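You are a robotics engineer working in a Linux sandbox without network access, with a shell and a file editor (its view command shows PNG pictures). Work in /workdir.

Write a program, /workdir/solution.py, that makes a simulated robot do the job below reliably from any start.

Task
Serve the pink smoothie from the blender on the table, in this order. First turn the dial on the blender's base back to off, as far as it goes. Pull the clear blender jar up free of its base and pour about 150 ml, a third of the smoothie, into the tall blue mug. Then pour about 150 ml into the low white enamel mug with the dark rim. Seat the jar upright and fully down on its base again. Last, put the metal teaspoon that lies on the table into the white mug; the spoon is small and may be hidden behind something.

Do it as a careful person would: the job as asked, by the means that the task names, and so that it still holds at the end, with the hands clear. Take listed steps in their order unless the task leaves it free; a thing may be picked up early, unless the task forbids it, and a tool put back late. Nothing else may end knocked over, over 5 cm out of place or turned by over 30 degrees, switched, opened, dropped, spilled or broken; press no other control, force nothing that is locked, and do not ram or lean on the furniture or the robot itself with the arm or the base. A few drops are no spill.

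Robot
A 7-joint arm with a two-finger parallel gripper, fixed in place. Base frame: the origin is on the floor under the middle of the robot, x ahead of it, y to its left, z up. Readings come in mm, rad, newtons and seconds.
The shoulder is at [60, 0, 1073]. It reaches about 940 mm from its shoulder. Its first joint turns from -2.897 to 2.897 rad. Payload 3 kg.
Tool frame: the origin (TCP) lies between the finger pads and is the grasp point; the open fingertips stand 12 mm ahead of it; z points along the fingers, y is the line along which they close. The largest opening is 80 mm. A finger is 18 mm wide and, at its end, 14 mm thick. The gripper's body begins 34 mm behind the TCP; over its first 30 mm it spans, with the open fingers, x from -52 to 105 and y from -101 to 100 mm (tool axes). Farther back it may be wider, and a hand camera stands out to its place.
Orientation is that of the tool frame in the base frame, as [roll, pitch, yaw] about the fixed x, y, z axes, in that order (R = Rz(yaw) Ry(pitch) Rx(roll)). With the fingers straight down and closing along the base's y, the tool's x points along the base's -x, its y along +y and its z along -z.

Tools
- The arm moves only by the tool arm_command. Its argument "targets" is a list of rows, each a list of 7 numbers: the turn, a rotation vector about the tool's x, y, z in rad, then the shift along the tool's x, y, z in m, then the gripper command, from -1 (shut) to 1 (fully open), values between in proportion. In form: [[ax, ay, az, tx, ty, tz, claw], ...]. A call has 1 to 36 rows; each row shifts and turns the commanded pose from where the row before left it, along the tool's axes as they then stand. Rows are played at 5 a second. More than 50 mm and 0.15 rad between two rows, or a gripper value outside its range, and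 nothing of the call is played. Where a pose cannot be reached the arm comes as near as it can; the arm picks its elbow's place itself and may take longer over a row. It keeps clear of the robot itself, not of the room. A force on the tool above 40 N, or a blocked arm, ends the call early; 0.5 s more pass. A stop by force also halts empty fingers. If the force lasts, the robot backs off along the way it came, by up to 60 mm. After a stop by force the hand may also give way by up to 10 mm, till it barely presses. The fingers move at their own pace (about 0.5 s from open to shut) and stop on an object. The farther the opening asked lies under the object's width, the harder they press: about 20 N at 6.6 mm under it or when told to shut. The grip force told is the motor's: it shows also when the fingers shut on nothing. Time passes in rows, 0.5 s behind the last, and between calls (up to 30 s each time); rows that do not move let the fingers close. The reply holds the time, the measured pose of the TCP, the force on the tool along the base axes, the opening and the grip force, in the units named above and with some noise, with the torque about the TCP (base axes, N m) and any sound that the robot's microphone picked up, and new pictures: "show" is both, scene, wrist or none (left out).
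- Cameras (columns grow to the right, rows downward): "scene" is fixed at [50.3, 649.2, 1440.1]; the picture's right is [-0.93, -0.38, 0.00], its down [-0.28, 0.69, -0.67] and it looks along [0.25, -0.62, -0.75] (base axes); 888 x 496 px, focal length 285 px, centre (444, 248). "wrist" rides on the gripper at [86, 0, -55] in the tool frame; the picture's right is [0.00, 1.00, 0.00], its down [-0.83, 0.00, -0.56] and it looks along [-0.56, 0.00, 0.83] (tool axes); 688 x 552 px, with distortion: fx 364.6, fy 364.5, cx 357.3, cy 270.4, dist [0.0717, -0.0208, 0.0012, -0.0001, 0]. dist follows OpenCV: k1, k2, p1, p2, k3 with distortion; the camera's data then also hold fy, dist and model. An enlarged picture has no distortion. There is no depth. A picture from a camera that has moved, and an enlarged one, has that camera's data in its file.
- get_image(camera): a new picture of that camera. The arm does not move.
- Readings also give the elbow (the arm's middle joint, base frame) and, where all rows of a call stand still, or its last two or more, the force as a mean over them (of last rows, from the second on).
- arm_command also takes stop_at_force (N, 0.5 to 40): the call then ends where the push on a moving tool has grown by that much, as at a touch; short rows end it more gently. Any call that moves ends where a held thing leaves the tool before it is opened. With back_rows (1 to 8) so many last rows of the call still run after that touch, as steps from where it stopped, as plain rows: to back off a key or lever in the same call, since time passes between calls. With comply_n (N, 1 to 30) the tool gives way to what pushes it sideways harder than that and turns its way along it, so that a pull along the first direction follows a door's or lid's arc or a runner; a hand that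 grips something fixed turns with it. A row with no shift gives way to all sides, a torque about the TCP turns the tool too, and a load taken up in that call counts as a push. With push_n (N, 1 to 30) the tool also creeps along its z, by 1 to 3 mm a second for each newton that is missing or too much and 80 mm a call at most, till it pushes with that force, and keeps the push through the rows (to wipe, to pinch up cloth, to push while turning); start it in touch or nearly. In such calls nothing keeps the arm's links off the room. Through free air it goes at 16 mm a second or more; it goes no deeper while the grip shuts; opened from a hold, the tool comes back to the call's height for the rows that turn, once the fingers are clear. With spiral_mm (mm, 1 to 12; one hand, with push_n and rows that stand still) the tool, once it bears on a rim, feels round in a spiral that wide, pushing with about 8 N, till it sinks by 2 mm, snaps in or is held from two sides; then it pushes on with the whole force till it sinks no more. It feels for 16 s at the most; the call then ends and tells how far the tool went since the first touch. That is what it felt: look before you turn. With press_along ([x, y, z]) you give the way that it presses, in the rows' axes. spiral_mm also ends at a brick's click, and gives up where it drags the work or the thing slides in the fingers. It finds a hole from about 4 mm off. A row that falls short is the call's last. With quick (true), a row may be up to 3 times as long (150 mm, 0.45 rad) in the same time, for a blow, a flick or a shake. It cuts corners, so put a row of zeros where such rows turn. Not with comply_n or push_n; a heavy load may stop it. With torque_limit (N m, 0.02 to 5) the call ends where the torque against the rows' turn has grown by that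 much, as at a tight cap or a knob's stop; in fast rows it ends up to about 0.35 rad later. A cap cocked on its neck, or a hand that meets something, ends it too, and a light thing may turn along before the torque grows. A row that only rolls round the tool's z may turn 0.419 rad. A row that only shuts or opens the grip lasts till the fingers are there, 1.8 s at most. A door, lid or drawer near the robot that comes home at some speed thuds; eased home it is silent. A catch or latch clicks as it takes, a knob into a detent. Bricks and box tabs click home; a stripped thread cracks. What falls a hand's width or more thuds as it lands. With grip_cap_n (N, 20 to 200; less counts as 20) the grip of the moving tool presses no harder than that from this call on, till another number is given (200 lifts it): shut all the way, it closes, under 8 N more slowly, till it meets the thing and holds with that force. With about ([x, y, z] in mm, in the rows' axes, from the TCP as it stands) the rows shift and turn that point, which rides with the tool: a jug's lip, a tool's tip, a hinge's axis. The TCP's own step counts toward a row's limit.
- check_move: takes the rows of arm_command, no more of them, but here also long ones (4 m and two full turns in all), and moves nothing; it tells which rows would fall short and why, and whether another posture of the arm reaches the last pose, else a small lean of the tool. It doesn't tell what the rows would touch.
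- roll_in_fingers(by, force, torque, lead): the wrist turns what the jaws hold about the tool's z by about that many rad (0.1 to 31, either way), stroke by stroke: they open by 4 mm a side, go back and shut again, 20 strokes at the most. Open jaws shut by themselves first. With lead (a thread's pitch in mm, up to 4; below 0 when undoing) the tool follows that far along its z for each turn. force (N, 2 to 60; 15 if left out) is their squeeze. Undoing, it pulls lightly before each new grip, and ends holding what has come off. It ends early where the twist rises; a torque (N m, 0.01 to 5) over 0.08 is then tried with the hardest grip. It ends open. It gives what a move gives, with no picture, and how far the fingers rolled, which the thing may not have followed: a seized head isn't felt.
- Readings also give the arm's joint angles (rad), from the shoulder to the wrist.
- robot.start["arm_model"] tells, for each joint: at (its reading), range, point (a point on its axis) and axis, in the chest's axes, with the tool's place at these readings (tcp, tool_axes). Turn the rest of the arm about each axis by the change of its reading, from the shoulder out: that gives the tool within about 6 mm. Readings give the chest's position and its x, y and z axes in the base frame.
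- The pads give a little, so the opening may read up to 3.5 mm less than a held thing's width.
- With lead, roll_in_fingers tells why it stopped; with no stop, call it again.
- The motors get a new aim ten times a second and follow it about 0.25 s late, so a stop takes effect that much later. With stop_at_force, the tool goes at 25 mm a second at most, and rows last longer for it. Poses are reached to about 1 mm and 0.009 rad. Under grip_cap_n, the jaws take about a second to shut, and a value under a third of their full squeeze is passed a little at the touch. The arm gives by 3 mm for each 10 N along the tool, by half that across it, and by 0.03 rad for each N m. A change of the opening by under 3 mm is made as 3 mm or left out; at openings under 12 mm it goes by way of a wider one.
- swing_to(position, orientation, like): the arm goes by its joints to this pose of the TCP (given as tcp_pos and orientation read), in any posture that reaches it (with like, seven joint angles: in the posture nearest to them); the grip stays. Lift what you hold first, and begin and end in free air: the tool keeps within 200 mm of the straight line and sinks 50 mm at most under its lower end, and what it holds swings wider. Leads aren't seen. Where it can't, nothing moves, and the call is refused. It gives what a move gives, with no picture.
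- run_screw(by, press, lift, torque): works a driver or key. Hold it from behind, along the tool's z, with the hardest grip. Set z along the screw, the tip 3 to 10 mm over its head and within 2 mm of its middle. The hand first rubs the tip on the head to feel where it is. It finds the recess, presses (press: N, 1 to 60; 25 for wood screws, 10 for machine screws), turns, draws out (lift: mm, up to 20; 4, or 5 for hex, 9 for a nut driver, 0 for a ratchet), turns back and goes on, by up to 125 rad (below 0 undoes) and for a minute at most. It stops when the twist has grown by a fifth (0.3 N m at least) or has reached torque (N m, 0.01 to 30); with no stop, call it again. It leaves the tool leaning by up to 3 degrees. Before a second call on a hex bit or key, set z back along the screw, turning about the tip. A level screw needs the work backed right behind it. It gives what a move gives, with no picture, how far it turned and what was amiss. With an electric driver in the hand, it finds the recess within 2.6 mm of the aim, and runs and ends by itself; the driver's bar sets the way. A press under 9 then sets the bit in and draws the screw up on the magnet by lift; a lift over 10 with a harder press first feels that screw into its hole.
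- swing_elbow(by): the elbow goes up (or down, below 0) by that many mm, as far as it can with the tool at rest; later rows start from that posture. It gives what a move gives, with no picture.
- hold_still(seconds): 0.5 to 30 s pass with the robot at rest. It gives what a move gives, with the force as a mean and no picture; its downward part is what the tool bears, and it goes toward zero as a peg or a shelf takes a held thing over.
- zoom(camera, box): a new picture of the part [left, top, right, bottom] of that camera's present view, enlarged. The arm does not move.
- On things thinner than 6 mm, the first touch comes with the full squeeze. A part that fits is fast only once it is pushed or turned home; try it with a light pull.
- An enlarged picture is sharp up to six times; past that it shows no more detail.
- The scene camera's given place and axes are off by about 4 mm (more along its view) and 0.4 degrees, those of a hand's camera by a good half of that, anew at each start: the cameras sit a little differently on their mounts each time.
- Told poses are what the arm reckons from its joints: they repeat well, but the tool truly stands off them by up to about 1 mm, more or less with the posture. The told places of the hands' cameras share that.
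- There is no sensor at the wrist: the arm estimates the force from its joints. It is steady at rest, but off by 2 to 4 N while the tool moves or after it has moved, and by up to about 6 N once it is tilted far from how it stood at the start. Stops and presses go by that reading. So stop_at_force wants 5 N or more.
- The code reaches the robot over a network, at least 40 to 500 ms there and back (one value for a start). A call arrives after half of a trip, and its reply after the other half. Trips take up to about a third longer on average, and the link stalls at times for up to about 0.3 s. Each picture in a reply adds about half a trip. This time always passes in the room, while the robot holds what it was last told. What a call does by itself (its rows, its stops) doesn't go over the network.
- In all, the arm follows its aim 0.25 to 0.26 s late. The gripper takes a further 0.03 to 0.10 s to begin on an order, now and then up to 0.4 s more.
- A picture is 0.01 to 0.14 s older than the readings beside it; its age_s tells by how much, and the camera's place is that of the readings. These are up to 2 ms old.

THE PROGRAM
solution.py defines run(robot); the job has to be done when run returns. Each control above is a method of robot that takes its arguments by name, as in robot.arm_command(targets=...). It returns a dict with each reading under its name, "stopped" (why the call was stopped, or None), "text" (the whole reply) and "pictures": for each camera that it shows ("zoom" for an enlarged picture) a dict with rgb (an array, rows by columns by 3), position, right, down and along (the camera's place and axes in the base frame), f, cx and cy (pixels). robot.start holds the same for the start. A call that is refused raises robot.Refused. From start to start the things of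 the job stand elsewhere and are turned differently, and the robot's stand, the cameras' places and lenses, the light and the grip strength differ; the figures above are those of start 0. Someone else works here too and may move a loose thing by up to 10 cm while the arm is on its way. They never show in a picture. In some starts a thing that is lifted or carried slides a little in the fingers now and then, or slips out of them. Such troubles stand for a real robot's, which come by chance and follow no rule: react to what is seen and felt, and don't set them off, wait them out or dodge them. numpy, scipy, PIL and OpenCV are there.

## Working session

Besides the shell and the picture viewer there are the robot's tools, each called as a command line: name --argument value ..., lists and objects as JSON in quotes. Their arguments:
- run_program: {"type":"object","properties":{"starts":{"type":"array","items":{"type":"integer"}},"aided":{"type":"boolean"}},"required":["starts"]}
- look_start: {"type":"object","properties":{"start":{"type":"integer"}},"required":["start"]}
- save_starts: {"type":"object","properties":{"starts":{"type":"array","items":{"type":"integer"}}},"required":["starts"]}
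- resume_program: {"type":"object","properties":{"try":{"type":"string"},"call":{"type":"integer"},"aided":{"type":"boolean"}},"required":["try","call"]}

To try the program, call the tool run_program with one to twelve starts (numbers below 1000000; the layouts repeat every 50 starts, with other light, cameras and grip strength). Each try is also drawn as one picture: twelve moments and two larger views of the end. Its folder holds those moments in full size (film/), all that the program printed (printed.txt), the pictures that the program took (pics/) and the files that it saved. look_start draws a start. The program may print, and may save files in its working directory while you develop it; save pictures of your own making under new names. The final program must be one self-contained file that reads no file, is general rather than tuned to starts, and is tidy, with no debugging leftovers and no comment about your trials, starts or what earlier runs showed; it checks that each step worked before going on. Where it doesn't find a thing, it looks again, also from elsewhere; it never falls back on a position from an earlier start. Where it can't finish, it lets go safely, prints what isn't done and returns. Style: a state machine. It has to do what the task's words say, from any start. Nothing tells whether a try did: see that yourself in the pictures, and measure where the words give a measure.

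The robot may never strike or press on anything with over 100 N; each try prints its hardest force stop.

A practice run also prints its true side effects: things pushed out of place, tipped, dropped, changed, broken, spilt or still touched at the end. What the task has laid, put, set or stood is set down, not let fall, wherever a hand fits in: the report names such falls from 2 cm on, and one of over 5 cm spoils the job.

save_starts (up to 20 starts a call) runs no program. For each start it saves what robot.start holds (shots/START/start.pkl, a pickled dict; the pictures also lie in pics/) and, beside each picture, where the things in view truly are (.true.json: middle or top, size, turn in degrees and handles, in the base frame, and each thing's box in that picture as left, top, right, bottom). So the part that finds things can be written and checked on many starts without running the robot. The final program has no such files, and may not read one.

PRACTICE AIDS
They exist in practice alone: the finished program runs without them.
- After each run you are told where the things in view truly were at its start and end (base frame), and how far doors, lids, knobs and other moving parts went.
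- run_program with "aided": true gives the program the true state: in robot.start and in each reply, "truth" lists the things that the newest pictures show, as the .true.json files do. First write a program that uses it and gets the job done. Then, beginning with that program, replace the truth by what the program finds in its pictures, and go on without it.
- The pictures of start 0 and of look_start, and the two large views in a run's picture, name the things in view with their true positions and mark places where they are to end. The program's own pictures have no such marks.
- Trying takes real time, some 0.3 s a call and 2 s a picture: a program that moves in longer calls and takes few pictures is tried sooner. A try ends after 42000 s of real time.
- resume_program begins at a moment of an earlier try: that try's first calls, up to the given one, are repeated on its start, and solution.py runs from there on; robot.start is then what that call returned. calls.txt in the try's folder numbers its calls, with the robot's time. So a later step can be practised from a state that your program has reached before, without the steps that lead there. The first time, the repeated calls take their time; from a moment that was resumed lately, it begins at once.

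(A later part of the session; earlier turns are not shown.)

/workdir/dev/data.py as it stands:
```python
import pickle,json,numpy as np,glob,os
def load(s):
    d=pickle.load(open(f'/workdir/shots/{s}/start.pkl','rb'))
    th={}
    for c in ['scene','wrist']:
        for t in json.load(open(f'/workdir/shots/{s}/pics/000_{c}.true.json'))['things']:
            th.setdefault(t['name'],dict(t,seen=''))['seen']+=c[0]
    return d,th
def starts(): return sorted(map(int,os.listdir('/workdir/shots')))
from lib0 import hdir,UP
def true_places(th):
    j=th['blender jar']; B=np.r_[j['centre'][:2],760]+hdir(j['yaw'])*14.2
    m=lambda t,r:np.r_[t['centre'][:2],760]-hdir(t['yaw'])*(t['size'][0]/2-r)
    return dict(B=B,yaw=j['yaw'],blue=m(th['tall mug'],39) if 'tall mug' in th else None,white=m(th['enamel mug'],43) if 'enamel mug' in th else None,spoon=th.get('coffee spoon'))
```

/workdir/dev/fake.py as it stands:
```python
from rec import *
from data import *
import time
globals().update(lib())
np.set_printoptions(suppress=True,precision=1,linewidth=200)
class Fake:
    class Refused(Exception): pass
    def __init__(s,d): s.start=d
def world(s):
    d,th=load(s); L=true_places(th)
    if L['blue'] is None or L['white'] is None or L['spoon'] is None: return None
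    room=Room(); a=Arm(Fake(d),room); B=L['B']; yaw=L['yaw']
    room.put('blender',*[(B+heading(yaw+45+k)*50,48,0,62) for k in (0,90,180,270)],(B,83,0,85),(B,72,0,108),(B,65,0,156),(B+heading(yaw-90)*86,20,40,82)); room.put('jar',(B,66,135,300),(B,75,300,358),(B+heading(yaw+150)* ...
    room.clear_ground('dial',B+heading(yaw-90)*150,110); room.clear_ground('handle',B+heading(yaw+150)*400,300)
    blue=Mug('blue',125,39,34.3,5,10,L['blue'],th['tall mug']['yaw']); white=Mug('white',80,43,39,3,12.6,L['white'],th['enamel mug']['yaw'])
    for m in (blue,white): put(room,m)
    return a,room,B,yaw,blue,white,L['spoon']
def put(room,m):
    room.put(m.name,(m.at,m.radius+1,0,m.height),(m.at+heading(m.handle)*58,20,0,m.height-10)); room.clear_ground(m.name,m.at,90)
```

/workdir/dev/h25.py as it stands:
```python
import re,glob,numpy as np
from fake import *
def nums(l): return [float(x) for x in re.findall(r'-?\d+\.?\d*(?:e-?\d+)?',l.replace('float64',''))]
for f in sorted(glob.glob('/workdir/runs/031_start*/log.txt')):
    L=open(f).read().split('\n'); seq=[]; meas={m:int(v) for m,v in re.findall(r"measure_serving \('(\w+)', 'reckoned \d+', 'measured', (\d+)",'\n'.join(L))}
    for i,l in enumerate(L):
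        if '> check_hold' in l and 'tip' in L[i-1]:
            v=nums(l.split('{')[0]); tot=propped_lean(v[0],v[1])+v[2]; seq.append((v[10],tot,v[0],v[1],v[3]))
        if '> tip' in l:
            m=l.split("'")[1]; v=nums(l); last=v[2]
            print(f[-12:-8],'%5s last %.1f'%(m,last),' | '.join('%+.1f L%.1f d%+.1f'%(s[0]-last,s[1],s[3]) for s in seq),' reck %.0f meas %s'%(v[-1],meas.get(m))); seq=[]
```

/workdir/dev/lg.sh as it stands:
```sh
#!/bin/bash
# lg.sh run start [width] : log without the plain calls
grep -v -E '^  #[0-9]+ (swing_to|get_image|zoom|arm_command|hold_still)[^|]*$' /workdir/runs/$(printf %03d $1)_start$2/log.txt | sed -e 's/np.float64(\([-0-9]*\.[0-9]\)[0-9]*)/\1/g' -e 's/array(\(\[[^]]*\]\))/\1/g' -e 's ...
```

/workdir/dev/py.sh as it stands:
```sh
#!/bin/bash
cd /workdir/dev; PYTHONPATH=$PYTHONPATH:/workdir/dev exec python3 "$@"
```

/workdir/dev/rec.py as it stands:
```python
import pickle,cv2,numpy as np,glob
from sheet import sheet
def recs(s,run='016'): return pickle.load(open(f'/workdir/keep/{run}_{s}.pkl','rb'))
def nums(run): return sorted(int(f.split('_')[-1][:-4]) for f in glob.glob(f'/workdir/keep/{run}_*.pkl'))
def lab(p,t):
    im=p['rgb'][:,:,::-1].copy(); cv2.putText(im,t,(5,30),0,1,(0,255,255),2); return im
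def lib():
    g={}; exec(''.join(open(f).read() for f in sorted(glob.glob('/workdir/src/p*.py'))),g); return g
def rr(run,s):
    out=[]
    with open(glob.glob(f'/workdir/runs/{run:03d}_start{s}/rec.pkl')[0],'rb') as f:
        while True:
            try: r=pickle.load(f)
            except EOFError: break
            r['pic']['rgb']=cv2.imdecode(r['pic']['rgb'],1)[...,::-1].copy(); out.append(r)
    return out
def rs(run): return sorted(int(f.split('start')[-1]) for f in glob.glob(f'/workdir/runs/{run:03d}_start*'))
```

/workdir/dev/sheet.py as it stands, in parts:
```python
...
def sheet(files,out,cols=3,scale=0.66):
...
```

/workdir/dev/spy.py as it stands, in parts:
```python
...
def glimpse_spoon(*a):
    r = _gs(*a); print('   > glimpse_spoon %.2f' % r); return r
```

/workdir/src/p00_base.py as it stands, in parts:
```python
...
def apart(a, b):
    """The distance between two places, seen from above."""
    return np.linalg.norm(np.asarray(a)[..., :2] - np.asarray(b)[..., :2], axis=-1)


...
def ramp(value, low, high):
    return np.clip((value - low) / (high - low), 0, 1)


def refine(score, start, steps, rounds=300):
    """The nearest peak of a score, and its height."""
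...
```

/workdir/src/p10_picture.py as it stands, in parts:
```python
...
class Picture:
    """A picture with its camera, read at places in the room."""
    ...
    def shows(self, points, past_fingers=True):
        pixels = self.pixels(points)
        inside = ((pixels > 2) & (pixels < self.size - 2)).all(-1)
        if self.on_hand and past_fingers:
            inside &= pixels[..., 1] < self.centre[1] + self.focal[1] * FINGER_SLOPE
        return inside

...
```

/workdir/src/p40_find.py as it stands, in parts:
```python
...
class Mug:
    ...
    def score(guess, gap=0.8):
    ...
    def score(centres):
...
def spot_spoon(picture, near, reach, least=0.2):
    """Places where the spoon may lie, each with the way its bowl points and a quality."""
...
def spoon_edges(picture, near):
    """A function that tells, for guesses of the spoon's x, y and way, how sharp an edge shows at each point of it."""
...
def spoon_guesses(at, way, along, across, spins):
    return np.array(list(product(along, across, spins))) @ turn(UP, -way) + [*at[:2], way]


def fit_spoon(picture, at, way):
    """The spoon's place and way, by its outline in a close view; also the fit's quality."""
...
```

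```bash
cd /workdir; for d in runs/039_start*; do echo "${d#*start}: $(grep -E 'glimpse_spoon|^[A-Z_]+: |Not done|served|FAKED|Traceback' $d/log.txt | sed 's/   > glimpse_spoon/g/' | tr '\n' ';')"; done; sed -i 's/031_start/039_start/; s/tot=propped_lean(v\[0\],v\[1\])+v\[2\]/tot=propped_lean(v[0],v[1])+v[2]/' dev/h25.py; dev/py.sh h25.py; grep -c "qerr 0\.[1-9]\|qerr [1-9]" runs/039_start*/log.txt; grep -h REFUSED runs/039_start*/log.txt | cut -c1-150 | head
```

```text
6001: FAKED SHIFT;g 0.34;PICK_SPOON: the spoon is no longer there;g 0.77;The smoothie is served.;
6002: MAKE_ROOM: stopped in row 2: the force on the tool changed by as much as was asked; the commanded pose now lies on the row's line, as far along as the tool got;g 0.73;PICK_SPOON: the spoon does not lie flat between the fingers;g 0.90;g 0.70;The smoothie is served.;
6004: g 0.82;The smoothie is served.;
6009: g 0.69;g 0.63;The smoothie is served.;
6011: MAKE_ROOM: the blue mug is no longer there;g 0.82;The smoothie is served.;
6012: FAKED SHIFT;g 0.39;DRAG_SPOON: the spoon is no longer there;g 0.72;The smoothie is served.;
6013: g 0.86;The smoothie is served.;
6019: g 0.73;PLACE_SPOON: the white mug does not show under the spoon;The smoothie is served.;
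6022: g 0.74;The smoothie is served.;
6025: g 0.77;PICK_SPOON: the spoon is not in sight;PICK_SPOON: the spoon is not in sight;PICK_SPOON: the spoon is not in sight;g 0.79;The smoothie is served.;
6029: g 0.89;The smoothie is served.;
6035: g 0.81;The smoothie is served.;
6001  blue last 74.5 -8.2 L49.3 d-0.1 | -1.3 L49.3 d-0.3 | -0.7 L49.4 d-0.2 | -0.1 L49.2 d-0.3  reck 146 meas 139
6001 white last 78.4 -8.4 L49.3 d-0.5 | -2.1 L49.1 d-0.8 | -0.4 L49.1 d-0.7 | -0.0 L49.2 d-0.6  reck 146 meas 148
6002  blue last 74.8 -8.6 L50.8 d-0.1 | -1.2 L50.8 d+0.1 | -0.6 L51.1 d-0.3 | +0.0 L50.7 d+0.1  reck 157 meas 158
6002 white last 79.0 -8.8 L50.9 d+0.3 | -1.6 L50.8 d+0.6 | -0.2 L50.7 d+0.3 | +0.1 L50.7 d-0.1  reck 153 meas 153
6004  blue last 74.5 -8.1 L50.7 d-0.2 | -1.7 L50.8 d-1.2 | -0.5 L50.8 d-0.4 | -0.0 L50.9 d-0.4  reck 151 meas 160
6004 white last 78.5 -8.5 L50.9 d-0.3 | -1.6 L50.9 d-1.0 | -0.3 L50.9 d-0.8 | +0.3 L51.1 d-0.8  reck 157 meas 143
6009  blue last 74.6 -7.8 L49.5 d-0.9 | -1.5 L49.5 d-0.4 | -0.6 L49.7 d-0.1 | +0.4 L49.6 d-0.5  reck 165 meas 154
6009 white last 79.1 -9.3 L49.3 d-0.6 | -1.4 L49.4 d-0.4 | -0.3 L49.4 d-0.6 | -0.3 L49.4 d-0.2 | -2.6 L46.5 d-0.5  reck 143 meas 159
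6011  blue last 74.7 -7.6 L49.0 d-0.7 | -1.8 L48.8 d-0.0 | -0.3 L49.0 d-0.5 | -0.1 L48.8 d-0.7  reck 148 meas 152
6011 white last 78.7 -8.6 L49.0 d-0.1 | -1.9 L48.7 d-0.8 | -0.2 L49.1 d-0.6 | -0.2 L48.8 d-0.3  reck 147 meas 141
6012  blue last 74.7 -8.0 L50.7 d-0.5 | -1.5 L50.6 d+0.2 | -0.2 L50.6 d+0.1 | -0.1 L50.7 d+0.5  reck 146 meas 159
6012 white last 78.6 -8.3 L50.7 d-0.2 | -1.6 L50.6 d-0.4 | -0.4 L50.6 d-0.1 | -0.0 L50.6 d+0.2  reck 149 meas 143
6013  blue last 74.7 -8.1 L48.7 d+0.2 | -1.3 L48.4 d+0.4 | -1.0 L48.4 d+0.1 | -0.2 L48.4 d+0.0  reck 145 meas 142
6013 white last 78.5 -9.1 L48.4 d-0.5 | -1.7 L48.5 d-0.2 | -0.2 L48.4 d-0.6 | -0.3 L48.3 d-0.4 | -2.1 L46.2 d-0.2  reck 152 meas 153
6019  blue last 74.7 -7.8 L48.7 d+1.1 | -1.6 L48.7 d+0.3 | +0.2 L49.3 d-3.0  reck 141 meas 119
6019 white last 78.5 -9.3 L48.6 d-0.3 | -1.0 L48.9 d-0.1 | -0.3 L48.7 d+0.9 | -0.3 L48.8 d+0.3 | +0.1 L48.8 d-0.1  reck 152 meas 165
6022  blue last 74.7 -8.1 L49.4 d-0.2 | -1.5 L49.5 d-0.6 | -0.6 L49.2 d-0.9 | -0.1 L49.2 d-1.3  reck 150 meas 143
6022 white last 78.7 -9.1 L49.1 d-0.5 | -1.1 L49.3 d-1.3 | -0.7 L49.1 d-0.6 | +0.4 L49.4 d-1.0  reck 159 meas 154
6025  blue last 74.6 -8.3 L50.1 d-0.8 | -1.3 L50.1 d-0.8 | -0.4 L49.9 d-1.0 | -0.2 L50.1 d-1.0 | +0.3 L50.0 d-0.6  reck 165 meas 183
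6025 white last 79.0 -9.1 L50.9 d-0.2 | -1.3 L51.0 d-0.2 | -0.4 L51.0 d-0.1 | -0.2 L50.9 d-0.2 | +0.3 L50.9 d-0.4  reck 158 meas 151
6029  blue last 74.7 -8.1 L51.0 d-1.0 | -1.7 L51.0 d-0.6 | -0.4 L51.1 d-0.6 | +0.3 L51.1 d-0.7  reck 159 meas 169
6029 white last 79.0 -9.2 L51.1 d-1.1 | -1.3 L51.1 d-0.7 | -0.4 L51.1 d-0.7 | -0.3 L51.1 d-0.9 | +0.1 L51.0 d-0.9  reck 155 meas 160
6035  blue last 74.4 -8.0 L50.3 d-0.4 | -1.9 L50.3 d+0.1 | -0.4 L50.4 d+0.2 | +0.2 L50.3 d-0.3  reck 158 meas 153
6035 white last 78.6 -8.8 L50.3 d-0.7 | -1.6 L50.4 d-1.0 | -0.5 L50.4 d-0.9 | -0.1 L50.3 d-1.1  reck 148 meas 151
runs/039_start6001/log.txt:0
runs/039_start6002/log.txt:2
runs/039_start6004/log.txt:0
runs/039_start6009/log.txt:1
runs/039_start6011/log.txt:0
runs/039_start6012/log.txt:1
runs/039_start6013/log.txt:0
runs/039_start6019/log.txt:3
runs/039_start6022/log.txt:2
runs/039_start6025/log.txt:7
runs/039_start6029/log.txt:2
runs/039_start6035/log.txt:2
```

```bash
cd /workdir; grep -ho "qerr [0-9.]*" runs/039_start*/log.txt | sort | uniq -c | tail -12; dev/lg.sh 39 6025 | sed -n '/== PICK_SPOON/,$p' | head -70; dev/lg.sh 39 6002 | sed -n '/== MAKE_ROOM/,/== TURN_DIAL/p' | head -40
```

```text
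     18 qerr 0.07
     14 qerr 0.08
     11 qerr 0.09
      4 qerr 0.10
      4 qerr 0.11
      3 qerr 0.12
      2 qerr 0.13
      1 qerr 0.14
      3 qerr 0.17
      1 qerr 0.19
      1 qerr 0.21
      1 qerr 0.22
== PICK_SPOON 227.6
   > look_at_spoon (True, [277.3, 324. ], ([272.2, 323.4], 180.9), [nan, nan, nan])
   > pick (False, None, 43.7)
== DRAG_SPOON 257.3
   > go_over (46.5, [0.6, 3.5, 0. ], ([240.8, 366.6], 250.9), 24.9)
   > glimpse_spoon 0.77
   > touch 7.8
== PICK_SPOON 297.9
   > look_at_spoon (False, [240.8, 366.6], ([240.8, 366.6], 250.9), [nan, nan, nan])
   > look_at_spoon (False, [277.3, 324. ], ([240.8, 366.6], 250.9), [nan, nan, nan])
   > look_at_spoon (False, [614.8, 7.5], ([240.8, 366.6], 250.9), [nan, nan, nan])
   > look_at_spoon (False, [535.3, -1.5], ([240.8, 366.6], 250.9), [nan, nan, nan])
   > look_at_spoon (False, [248.8, 369. ], ([240.8, 366.6], 250.9), [nan, nan, nan])
   > look_at_spoon (False, [556.3, 598.5], ([240.8, 366.6], 250.9), [nan, nan, nan])
   > look_at_spoon (False, [380.8, 519. ], ([240.8, 366.6], 250.9), [nan, nan, nan])
   > look_at_spoon (False, [242.8, 366. ], ([240.8, 366.6], 250.9), [nan, nan, nan])
   > look_at_spoon (False, [617.8, 27. ], ([240.8, 366.6], 250.9), [nan, nan, nan])
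   > look_at_spoon (False, [656.8, 286.5], ([240.8, 366.6], 250.9), [nan, nan, nan])
PICK_SPOON: the spoon is not in sight
== PICK_SPOON 455.4
   > look_at_spoon (False, [240.8, 366.6], ([240.8, 366.6], 250.9), [nan, nan, nan])
   > look_at_spoon (False, [242.8, 366. ], ([240.8, 366.6], 250.9), [nan, nan, nan])
   > look_at_spoon (False, [617.8, 27. ], ([240.8, 366.6], 250.9), [nan, nan, nan])
   > look_at_spoon (False, [656.8, 286.5], ([240.8, 366.6], 250.9), [nan, nan, nan])
   > look_at_spoon (False, [247.3, 363. ], ([240.8, 366.6], 250.9), [nan, nan, nan])
   > look_at_spoon (False, [599.8, 600. ], ([240.8, 366.6], 250.9), [nan, nan, nan])
   > look_at_spoon (False, [661.3, 288. ], ([240.8, 366.6], 250.9), [nan, nan, nan])
   > look_at_spoon (False, [242.8, 366. ], ([240.8, 366.6], 250.9), [nan, nan, nan])
   > look_at_spoon (False, [656.8, 286.5], ([240.8, 366.6], 250.9), [nan, nan, nan])
   > look_at_spoon (False, [611.8, 27. ], ([240.8, 366.6], 250.9), [nan, nan, nan])
PICK_SPOON: the spoon is not in sight
== PICK_SPOON 630.2
   > look_at_spoon (False, [240.8, 366.6], ([240.8, 366.6], 250.9), [nan, nan, nan])
   > look_at_spoon (False, [242.8, 366. ], ([240.8, 366.6], 250.9), [nan, nan, nan])
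   > look_at_spoon (False, [656.8, 286.5], ([240.8, 366.6], 250.9), [nan, nan, nan])
   > look_at_spoon (False, [611.8, 27. ], ([240.8, 366.6], 250.9), [nan, nan, nan])
   > look_at_spoon (False, [247.3, 369. ], ([240.8, 366.6], 250.9), [nan, nan, nan])
   > look_at_spoon (False, [557.8, 603. ], ([240.8, 366.6], 250.9), [nan, nan, nan])
   > look_at_spoon (False, [565.3, 318. ], ([240.8, 366.6], 250.9), [nan, nan, nan])
   > look_at_spoon (False, [242.8, 364.5], ([240.8, 366.6], 250.9), [nan, nan, nan])
   > look_at_spoon (False, [832.3, 213. ], ([240.8, 366.6], 250.9), [nan, nan, nan])
   > look_at_spoon (False, [613.3, 27. ], ([240.8, 366.6], 250.9), [nan, nan, nan])
PICK_SPOON: the spoon is not in sight
== PICK_SPOON 799.1
   > look_at_spoon (True, [240.8, 366.6], ([236.9, 366.1], 252.4), [nan, nan, nan])
   > glimpse_spoon 0.79
   > touch 0.4
   > pick (True, (-35, 16, 1), 7.1)
== PLACE_SPOON 842.2
== CHECK_SPOON 858.9
   > spot_mug [(0, 0.8)]
   > look_at_mug (True, 'white', [275.2, 546.7], [275.3, 546.6], -9.0, [nan, nan, nan])
== RETURN_MUGS 863.6
183 ml in the blue mug, 151 ml in the white mug
The smoothie is served.
== MAKE_ROOM 39.6
   > spot_mug [(0, 0.8)]
   > look_at_mug (True, 'blue', [319.5, 240. ], [317.7, 240.2], 65.5, [nan, nan, nan])
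   > parking_places [([-40., 24., 0.], 12), ([-48., 64., 0.], 12), ([-48., 104., 0.], 12), ([-8., 112., 0.], 19), ([-56., -96., 0.], 19), ([-32., -16., 0.], 12), ([-16., 
   > spot_mug [(0, 0.8)]
   > spot_mug [(1, 0.7)]
MAKE_ROOM: stopped in row 2: the force on the tool changed by as much as was asked; the commanded pose now lies on the row's line, as far along as the tool got
== FIND_MUGS 68.7
   > spot_mug [(0, 0.9)]
   > look_at_mug (True, 'white', [340.3, 711.9], [338. , 711.9], 105.0, [nan, nan, nan])
   > spot_mug [(0, 0.8)]
   > look_at_mug (True, 'blue', [318. , 240.4], [323.4, 239.5], 64.5, [nan, nan, nan])
== READ_DIAL 84.6
   > read_dial (57.5, [504.4, 352.7, 822.1], None)
== MAKE_ROOM 88.4
   > spot_mug [(0, 0.8)]
   > look_at_mug (True, 'blue', [323.4, 239.5], [323.1, 238.7], 64.5, [nan, nan, nan])
   > parking_places [([-40., 32., 0.], 12), ([-48., 72., 0.], 12), ([-24., 104., 0.], 19), ([16., 128., 0.], 19), ([-64., -96., 0.], 19), ([-64., 0., 0.], 12), ([-64., 11
   > spot_mug [(1, 0.8)]
   > spot_mug [(1, 0.7)]
   > touch 2.2
   > spot_mug [(3, 0.7)]
   > look_at_mug (True, 'blue', [283.1, 270.7], [280.8, 269.3], 62.0, [nan, nan, nan])
== MAKE_ROOM 120.0
== TURN_DIAL 120.0
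```

```bash
cd /workdir; sed -n '/== MAKE_ROOM/,/== FIND_MUGS 68/p' runs/039_start6002/log.txt | grep -E "arm_command|zoom" | cut -c1-150; cat > dev/h35.py <<'E'
from fake import *
R=rr(39,6025); ims=[]; at=np.array([237,366,760.])
for k,r in enumerate(R):
    if r['state']=='pick_spoon' and 'look_at_spoon' in r['who'][:3] and 'close_up' in r['who'][:2] and r['spoon'] is not None:
        p=Picture(r['pic'],mount_error=r['mount'])
        if p.shows(at[None])[0]:
            first='close_up' not in R[k-1]['who'][:2]
            o=[(round(apart(a,at)),round(w),round(float(q),2)) for a,w,q in spot_spoon(p,at,170,0.2)] if first else round(float(fit_spoon(p,at,252)[2]),2)
            print(r['n'],o); ims.append(lab(r['pic'],str(r['n'])))
sheet(ims[:4]+ims[-2:],'../tmp/a.jpg',3,0.7)
E
dev/py.sh h35.py
```

```text
  #27 zoom t-1.0 real106 cpu0.2 look_at_mug<g<find_mug
  #29 zoom t-1.0 real128 cpu0.0 confirm_mug<shift_mug<<genexpr>
  #30 arm_command t54.9 real130 cpu0.0 rows3 p[354.5 244.1 903.8] F[0.8 0.4 0.8] w29.6
  #31 zoom t-1.0 real132 cpu0.0 confirm_mug<shift_mug<<genexpr>
  #32 arm_command t57.2 real135 cpu0.0 rows1 p[355.1 244.5 879.8] F[0.7 1.3 1.1] w29.6
  #33 arm_command t58.7 real138 cpu0.0 rows2 p[354.9 244.2 880.1] F[ 0.3 -0.3  1.7] w5.5
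  #34 arm_command t59.9 real142 cpu0.0 rows2 p[354.6 244.9 892.7] F[ 0.9 -0.9 -5.9] w5.5
  #35 arm_command t62.8 real149 cpu0.0 rows2 p[318.6 265.8 890.5] F[-0.4  0.6  0.2] w5.2 STOP stopped in row 2: the force on the tool changed by as mu
  #36 arm_command t64.7 real153 cpu0.0 rows5 p[358.8 244.6 888.7] F[ 2.2 -1.8 17.9] w5.5
  #37 arm_command t67.1 real159 cpu0.0 rows2 p[359.7 244.3 889.2] F[-0.6  1.   0.2] w30.3
  #38 arm_command t68.7 real162 cpu0.0 rows4 p[355.2 245.5 951.5] F[-1.  -0.2 -1.5] w30.3
  #54 zoom t-1.0 real210 cpu0.3 look_at_mug<g<find_mug
  #56 zoom t-1.0 real231 cpu0.0 confirm_mug<shift_mug<<genexpr>
  #57 arm_command t104.1 real234 cpu0.0 rows3 p[361.6 238.4 903.4] F[0.6 1.2 0.7] w30.3
  #58 zoom t-1.0 real236 cpu0.0 confirm_mug<shift_mug<<genexpr>
  #59 arm_command t106.5 real239 cpu0.1 rows1 p[360.6 237.3 880.1] F[1.4 1.  1.5] w30.3
  #60 arm_command t107.9 real242 cpu0.0 rows2 p[360.7 237.6 880.6] F[1.1 1.2 2.3] w4.4
  #61 arm_command t109.1 real246 cpu0.0 rows2 p[361.  238.5 892.1] F[-0.3  0.1 -5. ] w4.4
  #62 arm_command t112.0 real254 cpu0.0 rows2 p[319.9 269.  891.3] F[ 1.8  0.6 -3.7] w4.4
  #63 arm_command t114.4 real260 cpu0.0 rows8 p[320.8 269.3 881.1] F[0.5 0.5 1.2] w4.4
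  #64 arm_command t116.3 real265 cpu0.0 rows2 p[320.5 269.1 881.3] F[-0.5  1.   0.2] w29.6
  #65 arm_command t117.9 real268 cpu0.0 rows4 p[319.9 268.6 949.9] F[ 1.5 -0.2 -2.4] w29.6
  #68 zoom t-1.0 real276 cpu0.2 look_at_mug<g<find_mug
  #71 arm_command t127.3 real287 cpu0.0 rows2 p[479.  298.4 943.1] F[-2.2 -0.1  0.5] w0.0
  #72 arm_command t129.5 real291 cpu0.0 rows7 p[476.2 317.5 851.4] F[-1.7  1.4  0.9] w0.0
  #73 arm_command t131.7 real295 cpu0.0 rows2 p[472.3 342.3 829. ] F[-0.7 -0.9  0.7] w0.0
  #74 arm_command t137.4 real307 cpu0.0 rows25 p[483.3 342.4 813.5] F[-3.9 -0.9  1.8] w0.0 STOP stopped in row 25: the force on the tool changed by as
  #75 arm_command t141.4 real315 cpu0.0 rows16 p[479.1 297.6 942.5] F[-1.   1.6 -1.8] w0.0
  #77 zoom t-1.0 real320 cpu0.0 read_dial<g<read_dial
  #81 zoom t-1.0 real334 cpu0.2 look_at_mug<g<find_mug
  #83 zoom t-1.0 real340 cpu0.0 confirm_mug<shift_mug<return_mugs
  #84 arm_command t154.5 real343 cpu0.0 rows3 p[320.6 270.8 903.9] F[-0.5  0.8  0.8] w30.0
  #85 zoom t-1.0 real345 cpu0.0 confirm_mug<shift_mug<return_mugs
  #86 arm_command t156.8 real348 cpu0.0 rows1 p[321.2 271.2 880.3] F[1.6 0.9 1.2] w30.0
  #87 arm_command t158.3 real351 cpu0.0 rows2 p[321.2 271.  880.7] F[ 1.  -0.7  2.2] w5.2
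  #88 arm_command t159.5 real355 cpu0.0 rows2 p[321.2 271.9 892.2] F[-2.   0.9 -5.4] w5.2
  #89 arm_command t162.2 real363 cpu0.0 rows2 p[355.2 241.2 891.7] F[-1.6  2.4 -3.4] w5.2
  #90 arm_command t164.7 real370 cpu0.0 rows8 p[355.7 242.  881.4] F[1.4 0.1 3.5] w5.2
  #91 arm_command t166.9 real377 cpu0.0 rows2 p[355.3 241.9 881.6] F[-0.6  1.3  0.7] w30.0
  #92 arm_command t168.6 real380 cpu0.0 rows4 p[354.1 241.5 949.3] F[-0.3  1.  -0.8] w30.0
  #95 zoom t-1.0 real388 cpu0.3 look_at_mug<g<find_mug
  #98 zoom t-1.0 real396 cpu0.2 look_at_mug<g<find_mug
  #101 zoom t-1.0 real408 cpu0.1 look_at_mug<g<find_mug
  #104 zoom t-1.0 real420 cpu0.0 grip<grip_jar<g
  #105 zoom t-1.0 real427 cpu1.5 look<g<grip
  #106 arm_command t188.3 real430 cpu0.3 rows5 p[ 352.7  505.2 1021.3] F[-3.1 -0.8  0.1] w44.0
  #107 arm_command t190.9 real435 cpu0.0 rows2 p[ 394.4  488.7 1019.4] F[-4.4  0.2  0.7] w44.0
  #108 zoom t-1.0 real437 cpu0.0 look<g<grip
  #109 arm_command t193.1 real441 cpu0.6 rows1 p[ 393.   490.3 1019.2] F[-3.3 -0.6  1.1] w44.0
  #110 arm_command t194.9 real445 cpu0.0 rows2 p[ 393.1  490.3 1019.3] F[-3.3 -0.3  1.1] w15.9
  #111 arm_command t199.1 real457 cpu0.0 rows16 p[ 436.1  472.3 1064.2] F[-8.6  2.3 -3.6] w15.9
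  #112 arm_command t202.1 real466 cpu0.0 rows11 p[ 436.6  474.  1128.8] F[ -4.8  -2.2 -10.9] w15.9
  #113 zoom t-1.0 real469 cpu0.0 check_hold<g<lift_jar
  #114 arm_command t207.6 real538 cpu0.9 rows16 p[ 221.6  422.8 1066.1] F[-1.1 -1.8 -8.5] w15.9
  #115 zoom t-1.0 real542 cpu0.0 sight_mug<pour<pour
  #116 zoom t-1.0 real648 cpu0.2 check_hold<g<pour
  #117 arm_command t210.7 real824 cpu0.6 rows3 p[ 201.2  368.4 1048.1] F[-0.5 -0.1 -8.7] w15.9
  #118 zoom t-1.0 real879 cpu0.0 check_hold<g<tip
  #119 arm_command t214.5 real1519 cpu0.6 rows9 p[ 212.3  358.2 1049.5] F[-1.6  0.7 -9.3] w15.9
  #120 zoom t-1.0 real1605 cpu0.0 check_hold<g<tip
  #121 arm_command t216.6 real1984 cpu0.5 rows1 p[ 214.5  356.6 1051.3] F[-1.7 -0.6 -8.6] w15.9
  #122 zoom t-1.0 real2058 cpu0.0 check_hold<g<tip
  #123 arm_command t219.4 real2590 cpu0.8 rows4 p[ 215.2  355.5 1053.8] F[-1.8  0.1 -8.1] w15.9
  #124 zoom t-1.0 real2663 cpu0.0 check_hold<g<tip
  #126 arm_command t225.7 real3799 cpu0.0 rows4 p[ 202.7  370.1 1063. ] F[-1.3 -2.3 -8.8] w15.9
  #127 arm_command t229.8 real4116 cpu0.0 rows16 p[ 436.4  476.9 1130.7] F[-5.1 -0.6 -8.5] w15.9
  #128 arm_command t235.8 real4132 cpu0.2 rows24 p[ 145.1  755.5 1030.2] F[-1.7 -1.7 -7.4] w15.9
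  #129 zoom t-1.0 real4136 cpu0.0 sight_mug<pour<pour
  #130 zoom t-1.0 real4140 cpu0.1 check_hold<g<pour
  #131 arm_command t239.2 real4218 cpu0.9 rows3 p[ 171.   704.9 1014.5] F[-2.1 -1.6 -7.3] w15.9
  #132 zoom t-1.0 real4260 cpu0.0 check_hold<g<tip
  #133 arm_command t243.4 real4752 cpu0.8 rows10 p[ 190.7  707.8 1015. ] F[-1.9 -1.5 -8.4] w15.9
  #134 zoom t-1.0 real4805 cpu0.0 check_hold<g<tip
  #135 arm_command t245.8 real5149 cpu0.7 rows2 p[ 193.6  709.  1018. ] F[-1.  -1.3 -8.3] w15.9
  #136 zoom t-1.0 real5213 cpu0.0 check_hold<g<tip
  #137 arm_command t248.9 real5641 cpu0.9 rows4 p[ 194.1  708.  1019.4] F[-1.7 -0.6 -7.4] w15.9
  #138 zoom t-1.0 real5701 cpu0.0 check_hold<g<tip
  #140 arm_command t255.1 real6388 cpu0.0 rows4 p[ 173.8  710.8 1029.4] F[-1.3  0.  -7.1] w15.9
  #141 arm_command t261.0 real6483 cpu0.0 rows24 p[ 435.5  478.1 1130.8] F[-3.5 -1.6 -7.7] w15.9
  #142 arm_command t262.7 real6487 cpu0.0 rows4 p[ 436.7  478.4 1130.7] F[-3.8 -1.2 -7.8] w15.9
  #143 zoom t-1.0 real6490 cpu0.0 check_hold<g<set_down
  #144 arm_command t265.2 real6496 cpu0.4 rows4 p[ 428.4  477.6 1091.8] F[-3.7 -2.2 -5.2] w15.9
  #145 arm_command t266.9 real6500 cpu0.0 rows1 p[ 432.4  476.7 1070.8] F[-4.5 -2.  -5.2] w15.9
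  #146 arm_command t270.5 real6508 cpu0.0 rows8 p[ 386.9  494.3 1022.5] F[-1.8 -2.1  0.9] w15.9
  #147 zoom t-1.0 real6510 cpu0.0 look<g<set_down
  #148 arm_command t273.9 real6517 cpu0.6 rows2 p[ 387.2  494.  1022.9] F[-2.  -2.8  0. ] w43.7
  #149 arm_command t277.1 real6521 cpu0.0 rows12 p[ 298.3  527.6 1079.2] F[-2.6 -3.8 -1.8] w43.7
  #150 zoom t-1.0 real6524 cpu0.0 look<g<release
  #154 zoom t-1.0 real6536 cpu0.2 look_at_mug<g<find_mug
  #156 zoom t-1.0 real6541 cpu0.0 measure_serving<g<check_servings
  #160 zoom t-1.0 real6551 cpu0.2 look_at_mug<g<find_mug
  #162 zoom t-1.0 real6556 cpu0.0 measure_serving<g<check_servings
  #166 zoom t-1.0 real6634 cpu0.0 look_at_spoon<g<<genexpr>
  #167 zoom t-1.0 real6639 cpu1.3 look_at_spoon<g<<genexpr>
  #170 arm_command t349.9 real6679 cpu0.0 rows4 p[305.  431.3 828.5] F[-0.2  1.   1.2] w30.0
  #172 arm_command t352.2 real6682 cpu0.0 rows1 p[305.4 431.9 804.4] F[0.2 0.  0.9] w30.0
  #173 arm_command t354.1 real6685 cpu0.0 rows1 p[305.6 431.7 778.2] F[1.5 1.6 1.1] w30.0
  #174 arm_command t355.5 real6686 cpu0.0 rows3 p[305.7 431.9 774.5] F[0.8 1.1 1.2] w30.0
  #175 arm_command t356.5 real6688 cpu0.0 rows1 p[305.7 431.4 775.8] F[0.5 1.2 0.3] w30.0
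  #176 arm_command t357.9 real6690 cpu0.0 rows2 p[305.9 431.6 775.8] F[0.  0.6 0.1] w6.7
  #177 arm_command t359.5 real6693 cpu0.0 rows7 p[306.  431.3 803.5] F[ 0.   0.4 -2.1] w0.0 STOP stopped in row 5: the held thing left the tool; the c
  #178 arm_command t361.1 real6696 cpu0.0 rows4 p[305.  431.9 780.7] F[-1.5  0.7  5.8] w0.0
  #179 arm_command t362.6 real6698 cpu0.0 rows2 p[305.9 431.9 778.7] F[-0.6  1.4  1.7] w30.0
  #180 arm_command t366.0 real6703 cpu0.0 rows13 p[304.7 431.  924.6] F[-0.2  0.4 -2.7] w30.0
  #184 zoom t-1.0 real6712 cpu0.0 look_at_spoon<g<find_spoon
  #185 zoom t-1.0 real6716 cpu1.3 look_at_spoon<g<find_spoon
  #188 arm_command t402.9 real6774 cpu0.0 rows3 p[321.2 448.2 819.5] F[0.5 0.1 1.3] w30.0
  #190 arm_command t404.8 real6777 cpu0.0 rows2 p[321.1 448.2 819.3] F[0.  0.3 1.4] w0.0
  #191 arm_command t407.4 real6780 cpu0.0 rows1 p[322.1 447.7 795.1] F[1.7 1.  0.8] w0.0
  #192 arm_command t410.0 real6784 cpu0.0 rows13 p[321.4 448.2 786.9] F[-0.4  0.5  1.7] w0.0 STOP stopped in row 8: the force on the tool changed by a
  #193 arm_command t411.0 real6785 cpu0.0 rows1 p[321.3 447.7 786.7] F[-0.2  0.1  5.3] w0.0
  #194 arm_command t412.8 real6789 cpu0.0 rows1 p[312.  467.4 784.9] F[ 0.1 -2.2  4.1] w0.0
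  #195 arm_command t414.8 real6791 cpu0.0 rows6 p[311.2 467.1 893.7] F[ 0.7 -2.5 -1.7] w0.0
  #198 zoom t-1.0 real6797 cpu0.0 look_at_spoon<g<find_spoon
  #199 zoom t-1.0 real6800 cpu1.2 look_at_spoon<g<find_spoon
  #202 arm_command t443.2 real6844 cpu0.0 rows4 p[287.9 436.2 828.9] F[-0.6  0.9  1.3] w30.0
  #204 arm_command t445.5 real6848 cpu0.0 rows1 p[288.5 436.  803.7] F[-2.1  0.2  0.9] w30.0
  #205 arm_command t447.3 real6851 cpu0.0 rows1 p[287.6 437.5 778.9] F[1.5 0.  1.3] w30.0
  #206 arm_command t448.9 real6853 cpu0.0 rows4 p[287.9 437.1 774.3] F[0.6 1.  2.4] w30.0
  #207 arm_command t450.0 real6855 cpu0.0 rows1 p[287.9 437.1 774.4] F[0.7 0.8 2.9] w30.0
  #208 arm_command t451.4 real6857 cpu0.0 rows2 p[287.8 437.1 774.3] F[0.4 0.6 2.2] w7.0
  #209 arm_command t453.7 real6861 cpu0.0 rows7 p[288.9 436.6 804. ] F[ 0.4 -0.5 -2.6] w7.0
  #210 arm_command t455.9 real6865 cpu0.0 rows7 p[288.2 436.9 924.6] F[ 0.   0.3 -1.6] w7.0
  #211 arm_command t463.1 real6878 cpu0.4 rows30 p[351.3 712.1 983.5] F[-1.7 -1.5 -0.2] w1.5
  #212 arm_command t467.6 real6892 cpu0.0 rows3 p[349.4 710.6 893. ] F[-0.1 -0.1  1.7] w1.5
  #213 zoom t-1.0 real6894 cpu0.0 put_in<place_spoon<g
  #214 arm_command t470.3 real6900 cpu0.0 rows7 p[349.6 712.8 873.7] F[ 0.  -0.8  0. ] w1.5
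  #215 arm_command t471.7 real6903 cpu0.0 rows2 p[349.5 712.7 873.3] F[-0.1 -0.9  0.4] w28.5
  #216 arm_command t474.0 real6906 cpu0.0 rows7 p[323.9 711.7 961. ] F[-0.6 -0.6 -0.6] w28.5
  #219 zoom t-1.0 real6912 cpu0.2 look_at_mug<g<find_mug
155 [(8, 260, 0.55), (72, 260, 0.41), (93, 56, 0.4)]
156 0.83
157 0.73
160 [(12, 260, 0.53), (71, 260, 0.4), (92, 60, 0.37)]
161 0.79
182 [(8, 260, 0.55), (72, 260, 0.42), (92, 64, 0.36)]
183 0.82
184 0.81
193 [(84, 80, 0.48), (209, 340, 0.38), (155, 12, 0.32)]
194 0.79
213 [(12, 260, 0.55), (71, 260, 0.41), (91, 52, 0.37)]
214 0.84
215 0.77
231 [(8, 260, 0.55), (72, 260, 0.41), (91, 52, 0.39)]
232 0.83
236 [(8, 260, 0.54), (71, 260, 0.41), (90, 52, 0.37)]
237 0.82
238 0.79
260 [(9, 260, 0.55), (71, 260, 0.41), (91, 60, 0.41)]
261 0.83
262 0.79
293 [(8, 260, 0.54), (94, 64, 0.39), (71, 260, 0.39)]
294 0.82
295 0.79
310 [(9, 260, 0.57), (91, 60, 0.44), (72, 260, 0.41)]
311 0.85
312 0.77
315 [(9, 260, 0.57), (72, 260, 0.42), (94, 64, 0.4)]
316 0.84
317 0.72
337 [(10, 260, 0.57), (94, 64, 0.4), (73, 260, 0.4)]
338 0.83
339 0.73
373 [(9, 260, 0.55), (72, 260, 0.41), (92, 56, 0.4)]
374 0.83
375 0.77
390 [(8, 260, 0.55), (94, 64, 0.42), (72, 260, 0.41)]
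391 0.84
```

View /workdir/tmp/a.jpg

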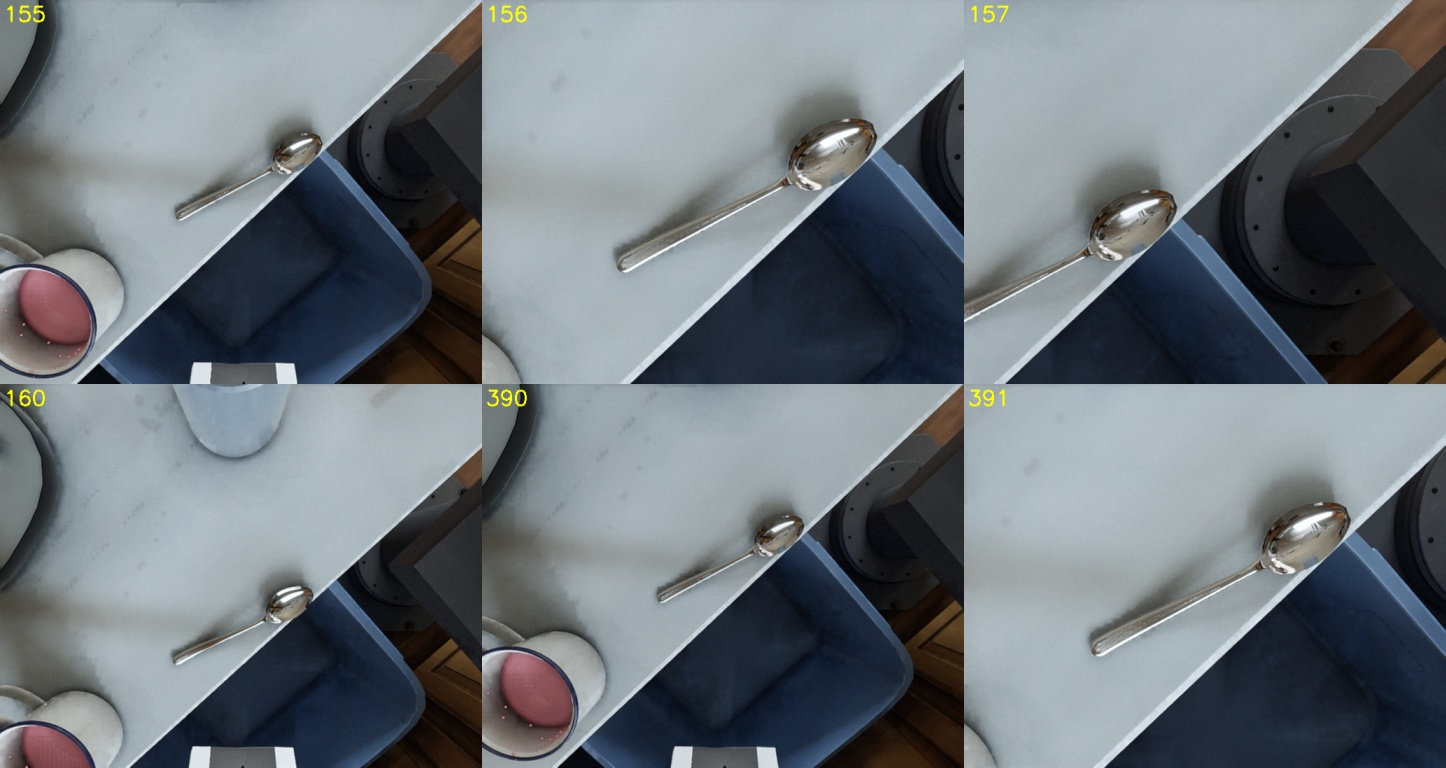

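```bash
cd /workdir; cat > dev/h36.py <<'E'
from fake import *
np.set_printoptions(precision=2)
def fit2(p,at,way,w):
    edges=spoon_edges(p,at); score=lambda g:ramp(edges(g),-0.1,0.25).mean(-1)
    g=spoon_guesses(at,way,range(-16,17,2),range(-w,w+1),range(-w,w+1))
    return refine(score,g[score(g).argmax()],[0.7]*3)
out=[]
for run,s in ((36,5023),(39,6025),(31,4005)):
    R=rr(run,s)
    for k,r in enumerate(R):
        if 'look_at_spoon' in r['who'][:3] and 'close_up' in r['who'][:2] and 'close_up' in R[k-1]['who'][:2] and 'look_at_spoon' in R[k-1]['who'][:3]:
            j=k-1
            while 'close_up' in R[j-1]['who'][:2] and 'look_at_spoon' in R[j-1]['who'][:3]: j-=1
            p0=Picture(R[j]['pic'],mount_error=r['mount']); a=p0.axes[:,2]; near=p0.eye+a*(760-p0.eye[2])/a[2]
            p=Picture(r['pic'],mount_error=r['mount']); a=p.axes[:,2]; c=p.eye+a*(760-p.eye[2])/a[2]
            key=(run,j)
            if key not in globals().setdefault('cache',{}): cache[key]=spot_spoon(p0,near,170,0.3)
            f=[f for f in cache[key] if apart(f[0],c)<25]
            if not f: continue
            at,way,q=f[0]; t=time.time(); b,qw=fit2(p,at,way,13); t=time.time()-t
            out.append((s,r['n'],*b[:2].round(),q,fit2(p,at,way,7)[1],qw,t))
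out=np.array(out); print(len(out)); print(out[np.argsort(-out[:,6])][:45])
E
time dev/py.sh h36.py
```

```text
23
[[6025.    143.    214.    360.      0.39    0.57    0.57    0.22]
 [6025.    172.    495.     78.      0.42    0.57    0.57    0.23]
 [5023.    333.    622.     82.      0.48    0.52    0.54    0.25]
 [5023.    322.    720.     73.      0.49    0.54    0.54    0.24]
 [6025.    306.    558.     90.      0.48    0.53    0.53    0.21]
 [6025.    386.    569.     83.      0.46    0.52    0.52    0.2 ]
 [6025.    328.    543.     94.      0.47    0.52    0.52    0.21]
 [5023.    186.    195.    431.      0.3     0.5     0.5     0.24]
 [5023.    318.    699.     84.      0.58    0.5     0.5     0.24]
 [5023.    317.    697.     87.      0.58    0.49    0.49    0.26]
 [5023.    133.    770.    337.      0.61    0.48    0.48    0.25]
 [6025.    220.    557.     93.      0.45    0.45    0.45    0.21]
 [6025.    243.    558.     84.      0.46    0.44    0.44    0.2 ]
 [6025.    385.    562.     91.      0.46    0.44    0.44    0.22]
 [6025.    327.    535.     78.      0.47    0.41    0.43    0.2 ]
 [6025.    305.    562.     94.      0.48    0.42    0.41    0.21]
 [6025.    221.    547.     98.      0.45    0.42    0.39    0.2 ]
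 [5023.    323.    729.     66.      0.49    0.36    0.37    0.23]
 [6025.    173.    481.     82.      0.42    0.36    0.36    0.22]
 [5023.    134.    772.    329.      0.61    0.35    0.35    0.22]
 [6025.    244.    557.     88.      0.46    0.33    0.33    0.19]
 [5023.    187.    214.    427.      0.3     0.29    0.29    0.21]
 [5023.    332.    607.     75.      0.48    0.29    0.29    0.26]]
real	1m42.859s
user	1m40.738s
sys	0m1.242s
```

```bash
cd /workdir; sed -i 's/a=p0.axes\[:,2\]/a=p0.axes@np.r_[(p0.size\/2-p0.centre)\/p0.focal,1]/; s/a=p.axes\[:,2\]/a=p.axes@np.r_[(p.size\/2-p.centre)\/p.focal,1]/' dev/h36.py; time dev/py.sh h36.py
```

```text
116
[[6025.    214.    237.    366.      0.55    0.81    0.87    0.2 ]
 [5023.     71.    338.    534.      0.64    0.87    0.87    0.25]
 [6025.    237.    237.    366.      0.54    0.59    0.86    0.2 ]
 [6025.    294.    237.    366.      0.54    0.82    0.85    0.21]
 [6025.    374.    237.    366.      0.55    0.58    0.84    0.22]
 [6025.    232.    237.    366.      0.54    0.83    0.84    0.23]
 [6025.    311.    237.    366.      0.56    0.85    0.84    0.19]
 [6025.    391.    237.    366.      0.55    0.84    0.84    0.23]
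 [6025.    156.    237.    366.      0.55    0.83    0.84    0.2 ]
 [6025.    338.    237.    367.      0.58    0.59    0.83    0.23]
 [6025.    261.    237.    366.      0.55    0.56    0.83    0.22]
 [6025.    183.    237.    366.      0.55    0.79    0.82    0.21]
 [4005.     98.    264.    527.      0.78    0.81    0.81    0.2 ]
 [6025.    161.    238.    367.      0.54    0.49    0.8     0.22]
 [5023.     84.    276.    519.      0.68    0.78    0.78    0.22]
 [6025.    316.    236.    366.      0.58    0.58    0.77    0.21]
 [5023.     97.    265.    468.      0.77    0.76    0.76    0.21]
 [6025.    143.    271.    323.      0.66    0.73    0.73    0.22]
 [5023.    241.    766.     63.      0.58    0.69    0.69    0.21]
 [6025.    157.    200.    277.      0.39    0.6     0.6     0.2 ]
 [6025.    220.    657.    -35.      0.56    0.56    0.6     0.24]
 [5023.    181.    628.    104.      0.59    0.59    0.59    0.25]
 [5023.    312.    656.    117.      0.55    0.49    0.59    0.23]
 [6025.    167.    660.    -30.      0.61    0.52    0.57    0.2 ]
 [6025.    344.    493.    530.      0.5     0.57    0.57    0.21]
 [5023.    302.    793.      4.      0.57    0.55    0.57    0.26]
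 [6025.    305.    644.    -37.      0.58    0.51    0.56    0.2 ]
 [5023.    127.    299.    384.      0.46    0.56    0.56    0.22]
 [5023.    197.    603.    -71.      0.51    0.56    0.56    0.25]
 [4005.    111.    212.    440.      0.4     0.53    0.56    0.2 ]
 [6025.    243.    640.    -26.      0.59    0.56    0.56    0.23]
 [6025.    327.    658.    -35.      0.57    0.53    0.55    0.23]
 [6025.    350.    612.    393.      0.48    0.55    0.55    0.21]
 [6025.    194.    260.    436.      0.49    0.54    0.54    0.24]
 [5023.    322.    797.    -22.      0.57    0.54    0.54    0.23]
 [6025.    300.    681.    418.      0.51    0.54    0.54    0.2 ]
 [6025.    267.    487.    529.      0.54    0.54    0.54    0.21]
 [6025.    322.    680.    418.      0.51    0.54    0.54    0.22]
 [5023.    182.    606.    -84.      0.5     0.52    0.54    0.21]
 [6025.    189.    491.    531.      0.55    0.54    0.54    0.23]
 [6025.    386.    544.     93.      0.47    0.53    0.53    0.22]
 [6025.    385.    647.    -38.      0.58    0.53    0.53    0.2 ]
 [6025.    273.    695.    418.      0.51    0.53    0.53    0.18]
 [5023.    271.    518.    485.      0.54    0.5     0.53    0.21]
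 [6025.    306.    552.     90.      0.47    0.53    0.53    0.19]]
real	2m12.325s
user	2m8.100s
sys	0m2.735s
```

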